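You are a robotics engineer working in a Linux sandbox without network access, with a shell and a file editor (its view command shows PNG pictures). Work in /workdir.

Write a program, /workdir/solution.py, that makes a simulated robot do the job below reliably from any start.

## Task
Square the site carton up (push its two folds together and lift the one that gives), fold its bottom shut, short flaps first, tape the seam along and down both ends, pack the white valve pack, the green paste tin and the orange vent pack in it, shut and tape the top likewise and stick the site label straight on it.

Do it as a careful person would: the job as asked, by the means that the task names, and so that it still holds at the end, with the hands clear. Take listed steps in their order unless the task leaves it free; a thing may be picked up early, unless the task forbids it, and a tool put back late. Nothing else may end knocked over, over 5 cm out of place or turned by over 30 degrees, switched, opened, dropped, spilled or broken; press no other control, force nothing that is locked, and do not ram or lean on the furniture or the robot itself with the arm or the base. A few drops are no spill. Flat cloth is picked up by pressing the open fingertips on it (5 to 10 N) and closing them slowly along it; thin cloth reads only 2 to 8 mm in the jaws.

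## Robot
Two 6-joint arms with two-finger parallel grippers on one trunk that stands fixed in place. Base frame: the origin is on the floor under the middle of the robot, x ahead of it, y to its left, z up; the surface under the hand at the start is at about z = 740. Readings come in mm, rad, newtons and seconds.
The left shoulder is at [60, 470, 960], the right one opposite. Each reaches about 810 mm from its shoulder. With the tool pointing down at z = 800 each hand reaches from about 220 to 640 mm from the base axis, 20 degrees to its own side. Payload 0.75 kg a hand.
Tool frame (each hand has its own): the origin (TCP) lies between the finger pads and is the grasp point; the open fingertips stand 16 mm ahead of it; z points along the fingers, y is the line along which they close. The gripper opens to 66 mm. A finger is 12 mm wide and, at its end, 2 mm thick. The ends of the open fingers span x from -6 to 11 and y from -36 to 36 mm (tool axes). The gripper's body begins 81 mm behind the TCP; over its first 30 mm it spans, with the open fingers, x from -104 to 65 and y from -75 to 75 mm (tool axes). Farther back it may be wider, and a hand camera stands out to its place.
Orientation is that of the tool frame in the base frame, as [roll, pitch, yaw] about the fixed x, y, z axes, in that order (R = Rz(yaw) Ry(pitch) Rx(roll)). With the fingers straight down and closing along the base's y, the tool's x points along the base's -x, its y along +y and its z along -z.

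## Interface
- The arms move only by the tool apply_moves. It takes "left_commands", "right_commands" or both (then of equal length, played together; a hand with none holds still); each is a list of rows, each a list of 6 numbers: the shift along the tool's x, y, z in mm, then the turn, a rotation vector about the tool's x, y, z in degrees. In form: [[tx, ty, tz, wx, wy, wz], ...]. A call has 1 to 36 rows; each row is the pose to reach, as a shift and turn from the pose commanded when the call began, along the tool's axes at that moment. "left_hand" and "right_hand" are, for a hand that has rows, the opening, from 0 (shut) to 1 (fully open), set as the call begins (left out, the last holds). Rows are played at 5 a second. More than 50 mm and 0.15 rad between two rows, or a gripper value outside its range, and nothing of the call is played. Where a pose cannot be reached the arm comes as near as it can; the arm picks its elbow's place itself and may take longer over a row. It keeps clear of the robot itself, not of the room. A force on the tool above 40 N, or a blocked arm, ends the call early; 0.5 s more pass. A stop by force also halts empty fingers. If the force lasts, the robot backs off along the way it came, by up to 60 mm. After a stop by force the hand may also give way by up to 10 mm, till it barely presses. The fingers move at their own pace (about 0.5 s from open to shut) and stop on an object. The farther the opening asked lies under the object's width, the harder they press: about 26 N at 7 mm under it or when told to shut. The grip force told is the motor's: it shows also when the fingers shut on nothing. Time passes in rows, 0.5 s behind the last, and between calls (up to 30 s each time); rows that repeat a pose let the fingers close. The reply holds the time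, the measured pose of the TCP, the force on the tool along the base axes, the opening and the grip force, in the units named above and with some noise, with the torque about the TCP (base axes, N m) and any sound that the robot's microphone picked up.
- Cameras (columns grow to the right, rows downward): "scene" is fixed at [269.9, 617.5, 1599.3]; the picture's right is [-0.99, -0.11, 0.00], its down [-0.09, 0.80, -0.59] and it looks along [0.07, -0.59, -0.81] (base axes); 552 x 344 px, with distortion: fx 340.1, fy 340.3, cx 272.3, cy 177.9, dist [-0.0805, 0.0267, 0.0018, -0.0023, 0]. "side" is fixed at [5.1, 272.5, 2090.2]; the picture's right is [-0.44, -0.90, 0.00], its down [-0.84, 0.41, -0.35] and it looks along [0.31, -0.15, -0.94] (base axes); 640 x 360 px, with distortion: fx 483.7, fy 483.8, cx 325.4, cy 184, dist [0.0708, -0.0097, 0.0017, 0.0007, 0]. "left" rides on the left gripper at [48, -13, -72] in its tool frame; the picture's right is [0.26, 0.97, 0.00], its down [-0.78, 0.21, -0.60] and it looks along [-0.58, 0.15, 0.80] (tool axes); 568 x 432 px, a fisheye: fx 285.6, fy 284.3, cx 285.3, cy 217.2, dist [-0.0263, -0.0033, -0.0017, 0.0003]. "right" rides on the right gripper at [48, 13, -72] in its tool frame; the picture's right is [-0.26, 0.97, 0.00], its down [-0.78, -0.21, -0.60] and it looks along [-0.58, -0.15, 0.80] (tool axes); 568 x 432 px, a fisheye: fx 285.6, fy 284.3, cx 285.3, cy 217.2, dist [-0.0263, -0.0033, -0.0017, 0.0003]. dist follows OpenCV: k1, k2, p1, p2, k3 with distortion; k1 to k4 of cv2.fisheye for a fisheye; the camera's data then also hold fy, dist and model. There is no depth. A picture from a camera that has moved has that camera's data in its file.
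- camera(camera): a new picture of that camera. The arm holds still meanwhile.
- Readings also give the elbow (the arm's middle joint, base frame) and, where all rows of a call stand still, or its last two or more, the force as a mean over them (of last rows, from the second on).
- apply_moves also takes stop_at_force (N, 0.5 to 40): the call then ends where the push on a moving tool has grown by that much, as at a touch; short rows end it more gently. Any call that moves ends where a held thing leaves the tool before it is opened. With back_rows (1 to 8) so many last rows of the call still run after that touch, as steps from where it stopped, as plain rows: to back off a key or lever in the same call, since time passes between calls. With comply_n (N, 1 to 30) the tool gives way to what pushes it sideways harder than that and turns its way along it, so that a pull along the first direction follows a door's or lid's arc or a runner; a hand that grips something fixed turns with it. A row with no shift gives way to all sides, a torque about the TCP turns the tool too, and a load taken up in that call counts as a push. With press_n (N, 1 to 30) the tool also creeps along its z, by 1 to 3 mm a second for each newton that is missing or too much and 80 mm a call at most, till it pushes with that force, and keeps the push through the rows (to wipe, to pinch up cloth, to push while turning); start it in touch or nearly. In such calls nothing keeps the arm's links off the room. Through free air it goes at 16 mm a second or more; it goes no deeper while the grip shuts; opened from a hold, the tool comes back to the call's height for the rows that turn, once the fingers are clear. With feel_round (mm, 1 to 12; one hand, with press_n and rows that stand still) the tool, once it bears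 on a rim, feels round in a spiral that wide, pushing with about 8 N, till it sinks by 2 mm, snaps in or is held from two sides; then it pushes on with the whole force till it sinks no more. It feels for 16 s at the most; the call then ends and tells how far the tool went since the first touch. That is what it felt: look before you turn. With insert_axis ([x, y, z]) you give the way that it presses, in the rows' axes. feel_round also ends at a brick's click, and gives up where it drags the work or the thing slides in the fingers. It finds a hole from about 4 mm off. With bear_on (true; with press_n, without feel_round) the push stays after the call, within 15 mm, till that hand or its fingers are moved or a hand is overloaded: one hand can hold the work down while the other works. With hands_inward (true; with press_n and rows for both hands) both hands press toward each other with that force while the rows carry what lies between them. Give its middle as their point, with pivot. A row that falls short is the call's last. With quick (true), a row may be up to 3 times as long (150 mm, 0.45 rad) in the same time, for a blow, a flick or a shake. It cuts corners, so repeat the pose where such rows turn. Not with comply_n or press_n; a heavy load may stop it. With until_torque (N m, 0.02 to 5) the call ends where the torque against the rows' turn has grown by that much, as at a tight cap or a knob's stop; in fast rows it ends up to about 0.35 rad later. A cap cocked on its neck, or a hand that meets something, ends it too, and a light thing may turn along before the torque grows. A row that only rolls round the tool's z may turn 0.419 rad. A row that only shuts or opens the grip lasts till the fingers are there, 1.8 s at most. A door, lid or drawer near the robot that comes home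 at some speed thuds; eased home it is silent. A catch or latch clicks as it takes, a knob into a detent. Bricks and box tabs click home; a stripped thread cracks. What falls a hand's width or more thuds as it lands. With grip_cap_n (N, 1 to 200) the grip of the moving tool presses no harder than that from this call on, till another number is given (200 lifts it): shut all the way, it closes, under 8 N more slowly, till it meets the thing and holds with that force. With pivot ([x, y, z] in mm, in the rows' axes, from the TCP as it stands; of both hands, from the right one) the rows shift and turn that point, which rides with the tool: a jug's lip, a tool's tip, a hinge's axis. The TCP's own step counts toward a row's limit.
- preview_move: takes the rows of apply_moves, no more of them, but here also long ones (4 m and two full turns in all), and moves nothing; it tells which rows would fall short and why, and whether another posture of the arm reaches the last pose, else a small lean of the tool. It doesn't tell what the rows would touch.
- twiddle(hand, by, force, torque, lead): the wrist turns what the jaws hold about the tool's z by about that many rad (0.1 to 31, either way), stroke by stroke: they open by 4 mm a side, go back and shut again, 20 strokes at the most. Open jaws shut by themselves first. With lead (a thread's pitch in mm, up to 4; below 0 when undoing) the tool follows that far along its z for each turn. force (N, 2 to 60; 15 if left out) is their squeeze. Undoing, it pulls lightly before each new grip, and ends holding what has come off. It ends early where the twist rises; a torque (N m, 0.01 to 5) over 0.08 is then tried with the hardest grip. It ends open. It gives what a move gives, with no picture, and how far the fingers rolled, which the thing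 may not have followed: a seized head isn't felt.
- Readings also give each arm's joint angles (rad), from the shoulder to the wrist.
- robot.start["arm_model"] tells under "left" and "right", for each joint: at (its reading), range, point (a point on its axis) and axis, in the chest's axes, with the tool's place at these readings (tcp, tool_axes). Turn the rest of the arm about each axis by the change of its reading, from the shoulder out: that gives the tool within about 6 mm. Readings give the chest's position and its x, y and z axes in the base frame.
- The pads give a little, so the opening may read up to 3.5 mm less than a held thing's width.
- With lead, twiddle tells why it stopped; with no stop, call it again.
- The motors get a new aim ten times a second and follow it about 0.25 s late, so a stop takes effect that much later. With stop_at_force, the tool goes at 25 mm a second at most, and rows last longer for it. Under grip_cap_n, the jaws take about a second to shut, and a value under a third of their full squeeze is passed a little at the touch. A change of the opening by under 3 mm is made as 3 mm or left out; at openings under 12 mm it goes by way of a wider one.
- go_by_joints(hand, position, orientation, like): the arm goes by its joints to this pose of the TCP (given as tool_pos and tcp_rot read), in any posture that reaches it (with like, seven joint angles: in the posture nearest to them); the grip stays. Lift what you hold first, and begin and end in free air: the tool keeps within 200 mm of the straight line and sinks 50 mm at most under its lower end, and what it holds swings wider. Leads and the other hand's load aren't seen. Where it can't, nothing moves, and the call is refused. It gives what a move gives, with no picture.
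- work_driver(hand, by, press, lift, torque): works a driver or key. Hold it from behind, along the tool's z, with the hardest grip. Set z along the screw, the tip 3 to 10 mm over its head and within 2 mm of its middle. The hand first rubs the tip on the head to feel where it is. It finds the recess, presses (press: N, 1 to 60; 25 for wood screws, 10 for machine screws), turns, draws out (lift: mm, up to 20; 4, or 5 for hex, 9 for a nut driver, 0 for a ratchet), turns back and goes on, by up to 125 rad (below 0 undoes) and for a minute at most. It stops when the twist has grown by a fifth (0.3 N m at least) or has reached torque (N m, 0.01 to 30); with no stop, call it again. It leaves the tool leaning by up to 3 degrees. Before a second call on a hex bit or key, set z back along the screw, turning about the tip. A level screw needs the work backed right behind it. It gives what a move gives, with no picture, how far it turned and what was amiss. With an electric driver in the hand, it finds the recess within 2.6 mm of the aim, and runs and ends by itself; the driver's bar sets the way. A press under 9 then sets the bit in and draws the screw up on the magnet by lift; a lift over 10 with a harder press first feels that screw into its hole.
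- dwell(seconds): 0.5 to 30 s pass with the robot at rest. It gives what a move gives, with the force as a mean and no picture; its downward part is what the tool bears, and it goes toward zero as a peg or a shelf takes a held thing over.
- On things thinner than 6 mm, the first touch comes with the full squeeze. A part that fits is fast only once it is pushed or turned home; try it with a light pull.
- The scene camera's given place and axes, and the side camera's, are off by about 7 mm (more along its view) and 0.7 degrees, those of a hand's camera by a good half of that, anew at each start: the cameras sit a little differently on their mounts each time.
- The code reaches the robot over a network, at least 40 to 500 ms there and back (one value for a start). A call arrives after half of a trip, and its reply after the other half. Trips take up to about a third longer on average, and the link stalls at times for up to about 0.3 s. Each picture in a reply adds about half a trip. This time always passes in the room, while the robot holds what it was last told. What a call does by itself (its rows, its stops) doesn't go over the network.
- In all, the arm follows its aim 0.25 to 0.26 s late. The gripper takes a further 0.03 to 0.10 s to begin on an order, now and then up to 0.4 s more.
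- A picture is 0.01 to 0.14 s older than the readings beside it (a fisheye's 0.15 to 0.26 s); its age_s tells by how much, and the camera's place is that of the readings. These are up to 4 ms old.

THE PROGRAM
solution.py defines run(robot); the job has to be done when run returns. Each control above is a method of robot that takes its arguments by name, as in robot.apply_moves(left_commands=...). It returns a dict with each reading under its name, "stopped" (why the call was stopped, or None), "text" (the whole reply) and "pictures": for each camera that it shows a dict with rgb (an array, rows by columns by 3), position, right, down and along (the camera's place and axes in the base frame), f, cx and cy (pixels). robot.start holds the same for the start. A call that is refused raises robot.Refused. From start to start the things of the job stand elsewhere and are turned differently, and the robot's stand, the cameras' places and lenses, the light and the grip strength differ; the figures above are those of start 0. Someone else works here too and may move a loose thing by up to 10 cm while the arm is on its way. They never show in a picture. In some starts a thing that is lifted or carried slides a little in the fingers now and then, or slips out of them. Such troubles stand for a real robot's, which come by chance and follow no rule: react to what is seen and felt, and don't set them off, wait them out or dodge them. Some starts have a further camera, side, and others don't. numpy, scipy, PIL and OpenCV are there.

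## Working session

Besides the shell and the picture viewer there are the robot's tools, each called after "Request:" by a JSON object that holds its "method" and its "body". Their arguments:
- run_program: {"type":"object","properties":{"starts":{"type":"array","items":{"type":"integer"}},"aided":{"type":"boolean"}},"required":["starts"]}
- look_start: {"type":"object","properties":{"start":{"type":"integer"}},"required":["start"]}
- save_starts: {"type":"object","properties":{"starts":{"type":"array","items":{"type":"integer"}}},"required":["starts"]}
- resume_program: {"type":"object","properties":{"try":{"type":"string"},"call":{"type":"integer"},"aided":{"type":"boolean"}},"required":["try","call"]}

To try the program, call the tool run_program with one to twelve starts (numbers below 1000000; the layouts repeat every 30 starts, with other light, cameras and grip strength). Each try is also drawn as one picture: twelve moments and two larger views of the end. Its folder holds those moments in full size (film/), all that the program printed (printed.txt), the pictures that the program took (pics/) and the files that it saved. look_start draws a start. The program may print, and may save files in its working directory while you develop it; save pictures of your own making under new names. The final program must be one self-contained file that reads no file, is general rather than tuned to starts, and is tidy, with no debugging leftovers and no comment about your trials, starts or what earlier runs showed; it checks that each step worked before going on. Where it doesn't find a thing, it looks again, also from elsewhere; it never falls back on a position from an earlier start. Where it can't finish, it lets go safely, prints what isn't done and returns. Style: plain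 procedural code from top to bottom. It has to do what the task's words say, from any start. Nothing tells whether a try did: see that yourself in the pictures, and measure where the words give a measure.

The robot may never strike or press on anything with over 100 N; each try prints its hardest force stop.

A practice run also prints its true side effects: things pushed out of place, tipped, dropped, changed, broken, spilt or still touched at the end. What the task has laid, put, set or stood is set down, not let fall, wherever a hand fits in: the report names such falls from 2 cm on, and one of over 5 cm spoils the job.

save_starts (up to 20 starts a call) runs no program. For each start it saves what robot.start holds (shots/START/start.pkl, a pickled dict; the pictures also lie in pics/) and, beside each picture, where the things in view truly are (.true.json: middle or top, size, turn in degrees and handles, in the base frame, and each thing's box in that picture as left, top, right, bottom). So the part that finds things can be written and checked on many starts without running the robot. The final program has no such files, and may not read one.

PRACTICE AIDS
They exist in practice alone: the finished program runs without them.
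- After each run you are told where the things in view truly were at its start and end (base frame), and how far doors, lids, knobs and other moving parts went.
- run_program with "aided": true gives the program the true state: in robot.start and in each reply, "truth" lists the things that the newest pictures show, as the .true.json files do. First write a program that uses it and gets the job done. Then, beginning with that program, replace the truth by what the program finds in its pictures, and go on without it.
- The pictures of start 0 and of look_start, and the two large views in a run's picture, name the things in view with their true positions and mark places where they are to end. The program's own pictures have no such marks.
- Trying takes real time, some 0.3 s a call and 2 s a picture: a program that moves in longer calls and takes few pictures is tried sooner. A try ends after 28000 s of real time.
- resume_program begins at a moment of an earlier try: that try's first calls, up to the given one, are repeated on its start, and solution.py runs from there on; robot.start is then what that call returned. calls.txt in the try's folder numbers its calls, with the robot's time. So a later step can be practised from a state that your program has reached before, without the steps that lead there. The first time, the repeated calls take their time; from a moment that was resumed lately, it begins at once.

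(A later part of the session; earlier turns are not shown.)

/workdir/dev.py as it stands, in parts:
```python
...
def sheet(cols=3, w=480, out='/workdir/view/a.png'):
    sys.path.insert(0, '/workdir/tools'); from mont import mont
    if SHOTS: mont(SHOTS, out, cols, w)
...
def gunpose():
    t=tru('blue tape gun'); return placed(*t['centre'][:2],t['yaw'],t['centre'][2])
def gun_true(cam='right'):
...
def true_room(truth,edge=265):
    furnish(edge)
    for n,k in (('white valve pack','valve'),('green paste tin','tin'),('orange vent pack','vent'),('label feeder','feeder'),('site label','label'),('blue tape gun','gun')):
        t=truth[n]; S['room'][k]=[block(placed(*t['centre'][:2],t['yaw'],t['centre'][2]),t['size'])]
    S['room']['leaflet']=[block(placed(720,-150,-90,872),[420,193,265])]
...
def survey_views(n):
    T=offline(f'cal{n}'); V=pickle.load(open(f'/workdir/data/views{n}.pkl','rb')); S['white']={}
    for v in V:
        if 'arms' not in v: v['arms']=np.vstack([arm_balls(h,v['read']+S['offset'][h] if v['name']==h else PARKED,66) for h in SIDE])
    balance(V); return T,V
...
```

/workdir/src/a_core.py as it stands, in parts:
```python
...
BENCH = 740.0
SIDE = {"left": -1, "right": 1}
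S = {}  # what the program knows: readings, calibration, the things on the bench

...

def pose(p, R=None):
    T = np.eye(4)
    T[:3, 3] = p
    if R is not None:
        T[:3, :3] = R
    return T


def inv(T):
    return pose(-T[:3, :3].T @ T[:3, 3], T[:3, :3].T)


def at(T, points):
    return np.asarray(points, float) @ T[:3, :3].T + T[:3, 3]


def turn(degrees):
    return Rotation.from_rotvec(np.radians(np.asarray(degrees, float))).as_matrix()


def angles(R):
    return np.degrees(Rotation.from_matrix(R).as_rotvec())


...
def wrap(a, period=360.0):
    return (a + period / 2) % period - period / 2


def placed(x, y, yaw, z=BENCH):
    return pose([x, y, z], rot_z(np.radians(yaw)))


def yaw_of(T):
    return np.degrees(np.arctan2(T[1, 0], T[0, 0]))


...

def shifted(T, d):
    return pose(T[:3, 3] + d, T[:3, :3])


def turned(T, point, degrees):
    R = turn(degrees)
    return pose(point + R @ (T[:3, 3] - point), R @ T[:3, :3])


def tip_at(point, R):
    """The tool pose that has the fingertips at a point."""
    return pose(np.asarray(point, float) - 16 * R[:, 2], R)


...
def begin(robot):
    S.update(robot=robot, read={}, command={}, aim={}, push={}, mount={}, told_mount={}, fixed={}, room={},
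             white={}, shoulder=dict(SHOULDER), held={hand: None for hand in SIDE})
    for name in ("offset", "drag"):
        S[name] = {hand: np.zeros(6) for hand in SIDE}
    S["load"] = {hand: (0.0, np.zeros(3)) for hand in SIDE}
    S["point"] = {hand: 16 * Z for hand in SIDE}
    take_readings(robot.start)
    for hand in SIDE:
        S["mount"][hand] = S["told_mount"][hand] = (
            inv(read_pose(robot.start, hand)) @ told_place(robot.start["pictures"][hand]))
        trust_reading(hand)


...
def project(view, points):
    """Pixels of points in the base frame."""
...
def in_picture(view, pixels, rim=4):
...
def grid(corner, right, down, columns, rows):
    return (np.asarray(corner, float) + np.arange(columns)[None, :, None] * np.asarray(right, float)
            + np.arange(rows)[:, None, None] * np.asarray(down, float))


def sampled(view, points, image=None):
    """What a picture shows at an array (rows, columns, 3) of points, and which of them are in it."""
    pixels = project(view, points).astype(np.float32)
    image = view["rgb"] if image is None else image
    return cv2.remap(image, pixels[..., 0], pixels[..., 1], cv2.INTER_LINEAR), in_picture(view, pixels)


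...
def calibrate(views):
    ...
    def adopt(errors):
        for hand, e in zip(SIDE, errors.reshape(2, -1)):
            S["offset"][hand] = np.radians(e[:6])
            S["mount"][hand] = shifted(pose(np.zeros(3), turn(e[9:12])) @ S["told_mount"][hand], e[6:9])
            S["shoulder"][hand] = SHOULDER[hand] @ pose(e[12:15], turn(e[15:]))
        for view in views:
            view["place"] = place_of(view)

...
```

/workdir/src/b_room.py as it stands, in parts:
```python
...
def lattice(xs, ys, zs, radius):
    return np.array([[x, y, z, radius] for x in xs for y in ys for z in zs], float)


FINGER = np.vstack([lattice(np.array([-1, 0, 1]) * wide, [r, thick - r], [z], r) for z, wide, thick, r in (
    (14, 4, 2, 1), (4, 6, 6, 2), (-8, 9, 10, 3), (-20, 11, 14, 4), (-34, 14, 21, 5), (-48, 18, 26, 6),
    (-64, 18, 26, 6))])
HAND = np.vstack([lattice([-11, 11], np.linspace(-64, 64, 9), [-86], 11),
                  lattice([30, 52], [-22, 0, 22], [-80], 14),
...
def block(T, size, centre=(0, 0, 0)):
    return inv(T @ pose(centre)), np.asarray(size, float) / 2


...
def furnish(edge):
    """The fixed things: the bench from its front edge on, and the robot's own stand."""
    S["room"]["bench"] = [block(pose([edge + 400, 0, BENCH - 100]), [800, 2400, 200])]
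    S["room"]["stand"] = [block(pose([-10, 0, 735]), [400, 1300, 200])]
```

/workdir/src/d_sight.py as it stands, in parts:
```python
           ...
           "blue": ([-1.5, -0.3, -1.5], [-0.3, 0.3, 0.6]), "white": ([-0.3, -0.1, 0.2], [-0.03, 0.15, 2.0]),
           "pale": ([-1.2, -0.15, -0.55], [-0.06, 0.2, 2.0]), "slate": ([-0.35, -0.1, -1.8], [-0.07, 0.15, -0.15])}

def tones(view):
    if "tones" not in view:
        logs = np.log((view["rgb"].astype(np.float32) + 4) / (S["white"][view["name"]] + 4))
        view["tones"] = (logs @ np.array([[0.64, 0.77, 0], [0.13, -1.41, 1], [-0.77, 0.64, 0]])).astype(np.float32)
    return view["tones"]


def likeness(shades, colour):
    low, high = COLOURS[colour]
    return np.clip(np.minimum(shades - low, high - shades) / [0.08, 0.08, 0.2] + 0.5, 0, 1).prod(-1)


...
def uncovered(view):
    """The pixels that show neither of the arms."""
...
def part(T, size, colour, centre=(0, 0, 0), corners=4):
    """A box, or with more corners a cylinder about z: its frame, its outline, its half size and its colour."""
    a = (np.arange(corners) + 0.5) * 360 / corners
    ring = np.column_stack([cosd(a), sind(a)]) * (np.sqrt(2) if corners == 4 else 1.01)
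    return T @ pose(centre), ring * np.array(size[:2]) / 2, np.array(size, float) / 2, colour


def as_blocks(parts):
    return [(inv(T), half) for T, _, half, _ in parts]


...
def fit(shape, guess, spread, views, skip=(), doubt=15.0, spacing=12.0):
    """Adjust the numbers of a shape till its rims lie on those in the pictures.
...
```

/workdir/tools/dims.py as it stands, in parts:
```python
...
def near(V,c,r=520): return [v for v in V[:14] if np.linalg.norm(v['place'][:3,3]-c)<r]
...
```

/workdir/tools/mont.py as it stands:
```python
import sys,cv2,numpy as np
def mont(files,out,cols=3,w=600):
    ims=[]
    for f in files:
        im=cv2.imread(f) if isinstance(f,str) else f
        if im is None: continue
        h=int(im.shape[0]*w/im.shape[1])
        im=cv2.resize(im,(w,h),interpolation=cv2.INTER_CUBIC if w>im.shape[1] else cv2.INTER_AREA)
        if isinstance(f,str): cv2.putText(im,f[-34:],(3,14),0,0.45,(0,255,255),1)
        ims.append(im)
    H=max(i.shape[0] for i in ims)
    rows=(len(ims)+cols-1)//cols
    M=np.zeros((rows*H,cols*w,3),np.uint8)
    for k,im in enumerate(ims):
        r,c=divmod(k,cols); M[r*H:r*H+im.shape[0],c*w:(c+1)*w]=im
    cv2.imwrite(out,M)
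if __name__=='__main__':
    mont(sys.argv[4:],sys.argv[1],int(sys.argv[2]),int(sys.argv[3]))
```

View /workdir/view/a.png

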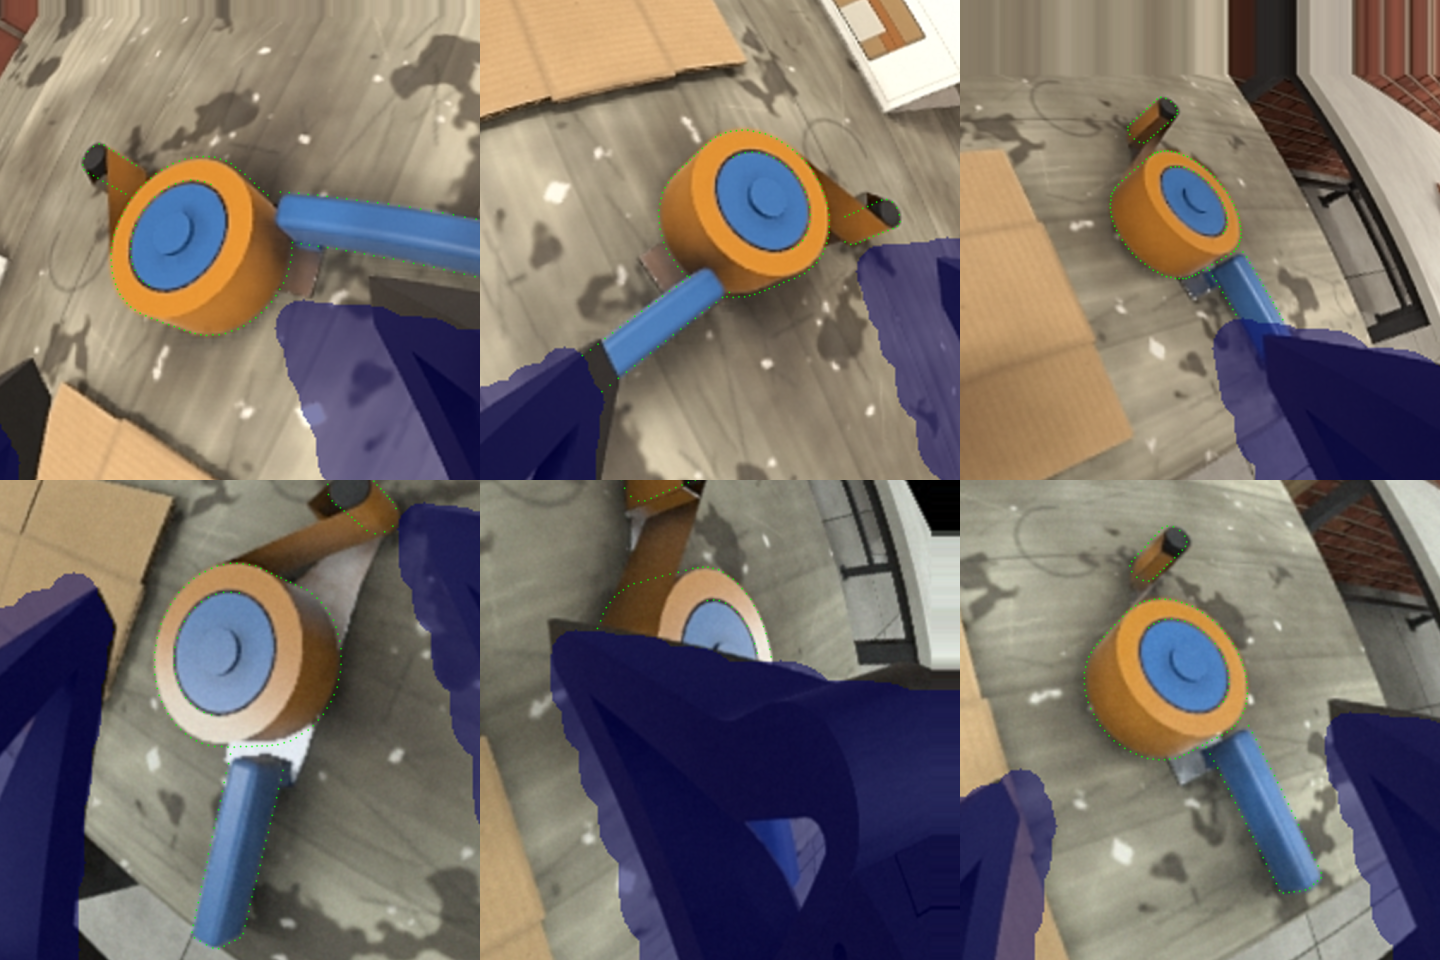

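```bash
cd /workdir && cat > /tmp/m.py <<'E'
import sys; sys.path.insert(0,'/workdir'); sys.path.insert(0,'/workdir/tools')
from dev import *
from mont import mont
ims=[]; acc={}
for n in range(30):
  T,V=survey_views(n)
  for h in SIDE:
    vs=[v for v in V if v['name']==h]; im=np.median([v['rgb'].astype(np.float32)/S['white'][h] for v in vs],0).mean(2).astype(np.float32)
    v=dict(vs[0],place=S['mount'][h])
    for s in(1,-1):
        P=grid([-30,33*s,30],.25*X,-.25*Z,240,400); acc.setdefault((h,s),[]).append(sampled(v,P,im)[0])
for k,a in acc.items():
    m=(np.array(a)<0.42).mean(0); im=cv2.cvtColor((255-m*255).astype(np.uint8),cv2.COLOR_GRAY2BGR)
    for x in range(-30,30,10): cv2.line(im,((x+30)*4,0),((x+30)*4,400),(0,0,255) if x==0 else (0,160,0),1)
    for z in range(-64,30,10): cv2.line(im,(0,(30-z)*4),(240,(30-z)*4),(0,0,255) if z==16 else (0,160,0),1)
    cv2.putText(im,str(k),(3,14),0,.5,(255,0,0)); ims.append(im)
mont(ims,'/workdir/view/a.png',4,240)
E
python /tmp/m.py 2>&1 | grep -v -i warn
```

```text
(no output)
```

View /workdir/view/a.png

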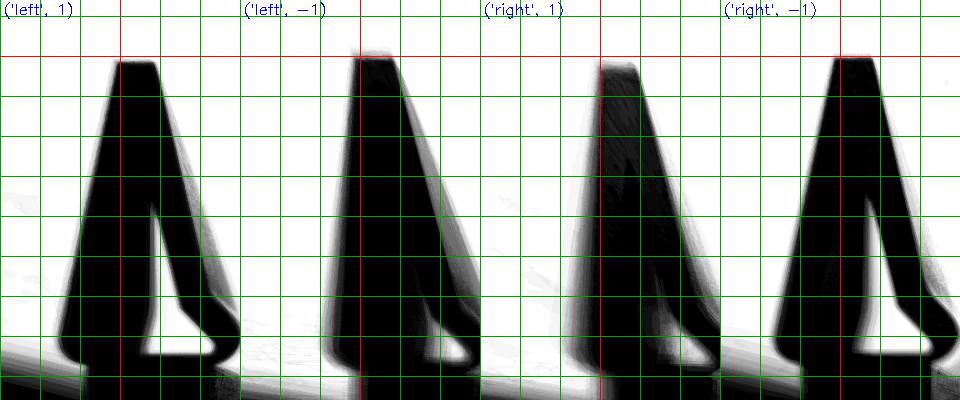

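```bash
cd /workdir && python - <<'E'
s=open('src/a_core.py').read()
s=s.replace('''    return pose(np.asarray(point, float) - 16 * R[:, 2], R)
''','''    return pose(np.asarray(point, float) - R @ TIP, R)
''').replace('''SIDE = {"left": -1, "right": 1}
''','''L, R = "left", "right"
SIDE = {L: -1, R: 1}
TIP = np.array([3.0, 0, 16])  # the middle between the fingertips, in the tool frame
''').replace('S["point"] = {hand: 16 * Z for hand in SIDE}','S["point"] = {hand: TIP for hand in SIDE}')
import re
# R is now the right hand: rename rotation variables
s=s.replace('def pose(p, R=None):','def pose(p, rotation=None):').replace('''    if R is not None:
        T[:3, :3] = R''','''    if rotation is not None:
        T[:3, :3] = rotation''').replace('''def angles(R):
    return np.degrees(Rotation.from_matrix(R)''','''def angles(rotation):
    return np.degrees(Rotation.from_matrix(rotation)''').replace('''    R = turn(degrees)
    return pose(point + R @ (T[:3, 3] - point), R @ T[:3, :3])''','''    return pose(point, turn(degrees)) @ shifted(T, -np.asarray(point, float))''').replace('def tip_at(point, R):','def tip_at(point, rotation):').replace('- R @ TIP, R)','- rotation @ TIP, rotation)')
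s=s.replace('''def shifted(T, d):''','''def spun(degrees):
    return pose(np.zeros(3), turn(degrees))


def shifted(T, d):''').replace('pose(np.zeros(3), turn(e[9:12]))','spun(e[9:12])')
open('src/a_core.py','w').write(s)
s=open('src/b_room.py').read()
s=s.replace('lattice(np.array([-1, 0, 1]) * wide, [r, thick - r], [z], r) for z, wide, thick, r in (','lattice(np.array([-1, 0, 1]) * wide + (z + 64) / 24, [r, thick - r], [z], r)\n                    for z, wide, thick, r in (').replace('''(
    (14, 4, 2, 1), (4, 6, 6, 2), (-8, 9, 10, 3), (-20, 11, 14, 4), (-34, 14, 21, 5), (-48, 18, 26, 6),
    (-64, 18, 26, 6))])''','''((14, 4, 2, 1), (4, 6, 6, 2), (-8, 9, 10, 3), (-20, 11, 14, 4),
                                              (-34, 14, 21, 5), (-48, 18, 26, 6), (-64, 18, 26, 6))])''')
open('src/b_room.py','w').write(s)
s=open('src/d_sight.py').read()
s=s.replace('''[-0.07, 0.15, -0.15])}''','''[-0.07, 0.15, -0.15]),
           "dark": ([-0.4, -0.25, -4.0], [0.3, 0.25, -0.7])}''')
open('src/d_sight.py','w').write(s)
E
cat > src/e_things.py <<'E'


# ---------------------------------------------------------------- finding the things

# Each thing's parts (size, colour, middle, corners), in a frame that lies on the bench under it.
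THINGS = {
    "flat carton": [((372, 254, 9), "card", (0, 0, 4.5), 4)],
    "feeder": [((114, 76, 1), "white", (0, 0, 75.2), 4), ((110, 120, 74), "slate", (32, 0, 37), 4)],
    "tape gun": [((133, 21, 30), "blue", (-87, -18, 29), 4), ((74, 74, 1), "blue", (34, 8, 53.5), 20),
                 ((110, 110, 48), "tape", (34, 8, 29), 24), ((25, 25, 50), "dark", (141, -50, 29), 12)],
    "leaflet": [((50, 420, 1), "white", (25, 0, 0), 4)],
    "valve pack": [((95, 48, 38), "pale", (0, 0, 19), 4)],
    "paste tin": [((53, 53, 36), "green", (0, 0, 18), 16)],
    "vent pack": [((60, 42, 32), "orange", (0, 0, 16), 4)],
}
GOODS = ("valve pack", "paste tin", "vent pack")


def shape(name, T):
    if name == "leaflet":
        return [part(T @ spun(-61.3 * Y), (309, 420, 1), "white", (154.5, 0, 0))]
    return [part(T, *piece) for piece in THINGS[name]]


def stains(views, points, colour):
    """How much of a colour the pictures show at an array of points, and where any of them sees it."""
    total = weight = np.zeros(points.shape[:2])
    for view in views:
        both, inside = sampled(view, points, np.dstack([tones(view), uncovered(view)]))
        way = points - view["place"][:3, 3]
        share = inside * (both[..., 3] > 0.9) * (view["f"] * way[..., 2] / (way ** 2).sum(2)) ** 2
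        total, weight = total + share * likeness(both[..., :3], colour), weight + share
    return (total / (weight + 1e-9)).astype(np.float32), weight > 0


def spot(pieces, views, middle, span, yaws, allowed=None):
    """The likeliest places (x, y, yaw) for a thing, by the colours of its parts' tops."""
    corner, count = np.asarray(middle[:2]) - span, (np.full(2, 2) * span / 4).astype(int)
    rim = int(max(np.hypot(*size[:2]) / 2 + np.hypot(*centre[:2]) for size, _, centre, _ in pieces) / 4) + 5
    scores = np.zeros((len(yaws), count[1], count[0]))
    for size, colour, centre, corners in pieces:
        top = BENCH + centre[2] + size[2] / 2
        found = stains(views, grid([*(corner - 4 * rim), top], 4 * X, 4 * Y, *(count + 2 * rim)), colour)[0]
        for score, yaw in zip(scores, yaws):
            T, ring, _, _ = part(placed(0, 0, yaw), size, colour, centre, corners)
            inside = np.zeros((2 * rim + 1, 2 * rim + 1), np.float32)
            cv2.fillConvexPoly(inside, (4 * at(T, np.c_[ring, 0 * ring[:, 0]])[:, :2] + 16 * rim).astype(np.int32), 1, shift=4)
            around = cv2.dilate(inside, np.ones((9, 9))) - inside
            score += cv2.matchTemplate(found, inside / inside.sum() - around / around.sum(), cv2.TM_CCORR)
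    points = grid([*corner, BENCH], 4 * X, 4 * Y, *count)
    if allowed:
        scores *= allowed(points)
    best = []
    for _ in range(3):
        k, row, column = np.unravel_index(scores.argmax(), scores.shape)
        best.append((scores.max() / len(pieces), [*points[row, column, :2], yaws[k]]))
        scores *= np.linalg.norm(points - points[row, column], axis=2) > 30
    return best


def note(name, T):
    """Remember where a thing is, also as something to keep clear of."""
    S["at"][name] = T
    S["room"][name] = as_blocks(shape(name, T))
    if name == "tape gun":
        S["room"][name].append(block(T, [90, 56, 58], [108, -34, 29]))


def find(name, views, near=None):
    """Look for a thing in some pictures, near a place or all over the bench. True if it was found."""
    def allowed(points):
        free = points[..., 0] > S["edge"] - 10
        for other_name, T in S["at"].items():
            if other_name != name and other_name in THINGS and other_name != "leaflet":
                for size, _, centre, _ in THINGS[other_name]:
                    free &= (np.abs(at(inv(T), points) - centre)[..., :2] > np.array(size[:2]) / 2).any(2)
        return free & (points[..., 1] < S["left edge"])

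    middle, span = ((570, -100), np.array([380, 700])) if near is None else (near[:3, 3], np.full(2, 150))
    yaws = {"paste tin": [0], "flat carton": range(-180, 0, 4), "leaflet": range(-40, 41, 4), "feeder": range(-72, 73, 6),
            "tape gun": range(-180, 180, 6)}.get(name, range(-90, 90, 10))
    tries = []
    for score, guess in spot(THINGS[name], views, middle, span, list(yaws), allowed):
        close = [view for view in views if in_picture(view, project(view, [*guess[:2], BENCH + 30]), -60)]
        close.sort(key=lambda view: np.linalg.norm(view["place"][:3, 3] - [*guess[:2], BENCH]))
        numbers, share, _ = fit(lambda p: shape(name, placed(*p)), guess, [20, 20, 0.01 if name == "paste tin" else 10],
                                close[:6], [name], 30 if name == "leaflet" else 14)
        tries.append((score + share, score, share, numbers))
    _, score, share, numbers = max(tries, key=lambda t: t[0])
    S["quality"] = (score, share, sorted(t[0] for t in tries)[-2])
    if score < 0.15 or share < 0.25:
        return False
    note(name, placed(*numbers))
    return True


def bench_edge(views, corner, outward, along, steps):
    """How far outward from a corner of the searched strip the bench ends."""
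    points = grid([*corner, BENCH], 4 * outward, 8 * along, steps, 60)
    shades = []
    for view in views:
        both, inside = sampled(view, points, np.dstack([tones(view), uncovered(view)]))
        shades.append(np.ma.masked_array(both[..., :3], np.repeat(~(inside & (both[..., 3] > 0.9))[..., None], 3, 2)))
    profile = np.ma.median(np.ma.concatenate(shades), 0).filled(0)
    warm = np.linalg.norm(profile * [4, 4, 0.6], axis=1)
    return 4 * (np.argmax(np.cumsum(0.3 - np.minimum(warm, 0.6))) + 0.5)


def aim_fixed(view):
    """Correct the place of a fixed camera on the things that the hand cameras have found."""
    eye, names = view["place"][:3, 3], [name for name in THINGS if name in S["at"]]

    def motion(p):
        return shifted(turned(np.eye(4), eye, p[3:]), p[:3])

    def scene(p):
        return [piece for name in names for piece in shape(name, motion(p) @ S["at"][name])]

    numbers, share, _ = fit(scene, np.zeros(6), [8, 8, 8, 0.7, 0.7, 0.7], [view], names, 40, 8)
    if share > 0.3:
        S["fixed"][view["name"]] = view["place"] = inv(motion(numbers)) @ view["place"]
    return numbers, share
E
cat > tools/findall.py <<'E'
import sys; sys.path.insert(0,'/workdir')
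from dev import *
NM={'flat carton':'site carton','feeder':'site label','tape gun':'blue tape gun','leaflet':'carton leaflet','valve pack':'white valve pack','paste tin':'green paste tin','vent pack':'orange vent pack'}
def truthpose(T,name):
    t=T.get(NM[name])
    if not t: return None
    G=placed(*t['centre'][:2],t['yaw'])
    return {'flat carton':G@pose(75*X),'feeder':G@spun(90*Z),'leaflet':G@spun(90*Z)@pose(-96*X)}.get(name,G)
if __name__=='__main__':
  for n in map(int,sys.argv[1:]) if sys.argv[1:] else range(30):
    T,V=survey_views(n); H=[v for v in V if v['name'] in SIDE]; S['at']={}; S['room']={}; S['fixed']={}; t0=time.time()
    S['edge']=440-bench_edge(H,(440,-450),-X,Y,75); S['left edge']=260+bench_edge(H,(S['edge']+20,260),Y,X,100); furnish(S['edge'])
    s=f"{n:2d} {S['edge']:.0f} {S['left edge']:.0f}"; E=[]; Q=[]
    for name in THINGS:
        ok=find(name,H); G=truthpose(T,name); Q.append(S['quality'])
        E.append(np.r_[(S['at'][name]-G)[:2,3],wrap(yaw_of(S['at'][name])-yaw_of(G),180)*(name!='paste tin')] if ok and G is not None else np.full(3,np.nan))
        if not ok: s+=' MISSING '+name
    E=np.array(E); c=np.nanmedian(E,0)
    s+=' common %4.1f %4.1f dev'%tuple(c[:2])+''.join(' %3.1f'%x for x in np.hypot(*(E-c)[:,:2].T))+' yaw %.1f'%np.nanmax(abs(E[:,2]))+' q '+' '.join('%.0f%.0f'%(min(9,q[0]*10),min(9,q[1]*10)) for q in Q)+' gap %.2f'%min(q[0]+q[1]-q[2] for q in Q[4:])
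    for v in V[len(H):]:
        p,q=aim_fixed(v); s+=' %s %.2f'%(v['name'],q)
    print(s,'%.0fs'%(time.time()-t0),flush=True)
    pickle.dump({k:S[k] for k in('at','room','edge','left edge','fixed','white')},open(f'/workdir/data/found{n}.pkl','wb'))
E
python tools/findall.py
```

```text
 0 438 550 MISSING valve pack MISSING vent pack common -5.5  1.6 dev 1.6 1.7 65.4 1.7 nan 2.4 nan yaw 56.6 q 67 68 33 48 52 28 32 gap 0.17 scene 0.83 4s
 1 422 458 MISSING flat carton MISSING valve pack MISSING paste tin MISSING vent pack common  6.6  5.5 dev nan 7.3 1.9 0.7 nan nan nan yaw 0.6 q 31 68 67 58 52 01 30 gap 0.04 scene 0.82 4s
 2 154 506 common -1.9 -5.5 dev 2.6 1.9 4.1 4.8 0.2 2.1 2.1 yaw 1.4 q 97 69 67 49 79 88 47 gap 0.72 scene 0.94 4s
 3 438 602 MISSING valve pack MISSING vent pack common  2.0  0.3 dev 1.9 1.1 2.6 nan nan 0.6 nan yaw 1.1 q 77 59 46 59 52 89 31 gap 0.08 scene 0.89 side 0.88 4s
 4 438 494 MISSING paste tin MISSING vent pack common -0.9 -4.9 dev 3.3 0.7 37.8 2.2 1.7 nan nan yaw 76.2 q 77 69 33 59 59 00 31 gap 0.03 3s
 5 438 506 common  3.2  2.3 dev 1.2 2.5 4.6 0.0 2.3 2.9 876.7 yaw 78.6 q 87 59 68 38 68 78 24 gap 0.39 scene 0.96 side 0.93 4s
 6 294 358 common  1.2  5.5 dev 4.5 0.6 8.0 5.8 1.6 1.8 0.3 yaw 1.6 q 97 59 67 48 88 89 58 gap 0.58 scene 0.90 4s
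 7 438 502 MISSING paste tin common  4.6 -1.6 dev 2.1 2.3 2.3 1.7 712.4 nan 1.6 yaw 63.5 q 96 69 66 58 43 10 48 gap 0.02 scene 0.92 side 0.75 4s
 8 338 446 common  1.9 -5.0 dev 2.9 0.8 4.5 4.0 1.9 1.5 3.0 yaw 0.9 q 97 49 67 47 87 88 36 gap 0.55 scene 0.83 4s
 9 290 350 common  2.7 -2.4 dev 3.5 1.5 2.7 2.9 0.1 1.1 0.1 yaw 1.0 q 97 59 67 48 79 78 58 gap 0.87 scene 0.95 side 0.92 4s
10 438 546 common  4.4 -4.7 dev 1.3 0.3 2.2 nan 1.3 1.3 779.5 yaw 57.2 q 97 69 67 59 78 77 33 gap 0.11 scene 0.80 side 0.85 4s
11 434 494 MISSING flat carton MISSING valve pack MISSING paste tin MISSING vent pack common  4.0 -5.8 dev nan 0.0 65.4 1.9 nan nan nan yaw 46.6 q 21 68 33 48 60 10 42 gap 0.06 scene 0.68 side 0.67 4s
12 270 454 common -3.8  0.8 dev 2.1 0.9 3.1 nan 0.3 0.6 0.5 yaw 0.3 q 97 69 67 49 68 89 48 gap 0.53 scene 0.79 side 0.88 4s
13 158 554 common -1.9  4.9 dev 3.0 1.3 6.0 5.5 0.3 1.7 0.7 yaw 0.8 q 97 57 68 48 79 78 58 gap 0.86 scene 0.91 4s
14 162 570 common  1.3  1.8 dev 3.7 0.1 7.4 5.1 0.8 2.6 1.5 yaw 0.8 q 97 69 57 59 79 88 58 gap 0.81 scene 0.92 side 0.94 4s
15 242 558 common -3.0  6.9 dev 6.2 2.1 10.5 8.2 2.1 0.0 13.8 yaw 87.6 q 96 59 57 59 88 79 44 gap 0.42 scene 0.87 side 0.87 4s
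16 438 402 MISSING vent pack common -2.0 -1.1 dev 1.3 2.0 1.9 1.7 439.6 1.7 nan yaw 25.1 q 96 68 57 58 53 78 40 gap 0.03 scene 0.93 4s
17 438 458 common  2.0  4.0 dev 2.3 2.2 3.4 nan 633.6 2.9 1.3 yaw 57.6 q 97 59 67 47 44 59 59 gap 0.37 scene 0.73 side 0.88 4s
18 438 502 MISSING vent pack common -5.0  0.5 dev 0.9 0.4 2.4 nan 724.1 1.2 nan yaw 0.5 q 97 69 56 58 43 88 40 gap 0.03 scene 0.03 side 0.89 4s
19 438 446 MISSING paste tin MISSING vent pack common -5.2 -3.7 dev 1.2 1.2 2.3 nan 557.5 nan nan yaw 81.0 q 97 69 67 48 43 10 22 gap 0.04 scene 0.87 side 0.74 4s
20 438 350 MISSING paste tin common  2.5 -0.9 dev 2.9 2.7 1.8 0.9 238.2 nan 0.9 yaw 60.5 q 97 58 67 58 45 10 48 gap 0.04 scene 0.85 side 0.86 4s
21 274 350 common -2.1 -0.8 dev 2.7 1.5 1.5 2.0 0.7 1.4 0.3 yaw 1.2 q 97 58 67 58 87 88 48 gap 0.83 scene 0.84 4s
22 438 598 MISSING paste tin common -0.6 -0.5 dev 1.7 2.3 3.2 0.8 394.8 nan 2.3 yaw 0.8 q 97 59 46 49 43 00 58 gap 0.01 scene 0.86 side 0.79 4s
23 438 438 common  0.1 -8.7 dev 5.5 1.4 8.8 9.7 4.1 3.0 11.4 yaw 88.4 q 97 59 68 38 87 69 54 gap 0.30 scene 0.84 side 0.78 4s
24 438 502 MISSING flat carton MISSING valve pack common -6.7  1.1 dev nan 0.8 4.3 4.1 nan 1.6 0.0 yaw 0.4 q 62 69 67 48 42 78 58 gap 0.00 scene 0.91 side 0.86 4s
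25 438 446 common -0.4 -2.6 dev 2.2 0.6 2.3 nan 754.9 0.6 0.8 yaw 24.6 q 97 59 67 47 64 78 47 gap 0.42 scene 0.91 side 0.89 4s
26 438 406 MISSING vent pack common  2.2  2.9 dev 79.0 7.0 0.7 3.0 348.6 6.8 nan yaw 89.0 q 44 58 56 48 55 88 30 gap 0.04 scene 0.64 side 0.72 4s
27 290 458 common  2.6 -1.5 dev 0.3 1.3 1.2 3.3 0.9 0.1 0.3 yaw 0.3 q 97 59 68 59 88 89 58 gap 0.68 scene 0.00 side 0.91 4s
28 242 502 common  1.0 -1.7 dev 3.1 0.3 2.5 3.8 0.4 0.3 0.3 yaw 0.7 q 98 59 67 59 88 79 47 gap 0.42 scene 0.85 side 0.85 4s
29 438 498 MISSING flat carton MISSING vent pack common  6.5 -2.6 dev nan 0.0 4.6 1.9 464.5 1.6 nan yaw 12.8 q 42 58 55 48 44 77 22 gap 0.13 scene 0.89 side 0.92 4s
```

```bash
cd /workdir && wc -l src/*.py plan*.py dev.py
```

```text
  527 src/a_core.py
  138 src/b_room.py
   31 src/c_carton.py
  170 src/d_sight.py
  122 src/e_things.py
   20 plan1.py
   11 plan10.py
   19 plan2.py
   22 plan3.py
   16 plan4.py
   36 plan5.py
   15 plan6.py
   23 plan7.py
   44 plan8.py
   23 plan9.py
  122 dev.py
 1339 total
```

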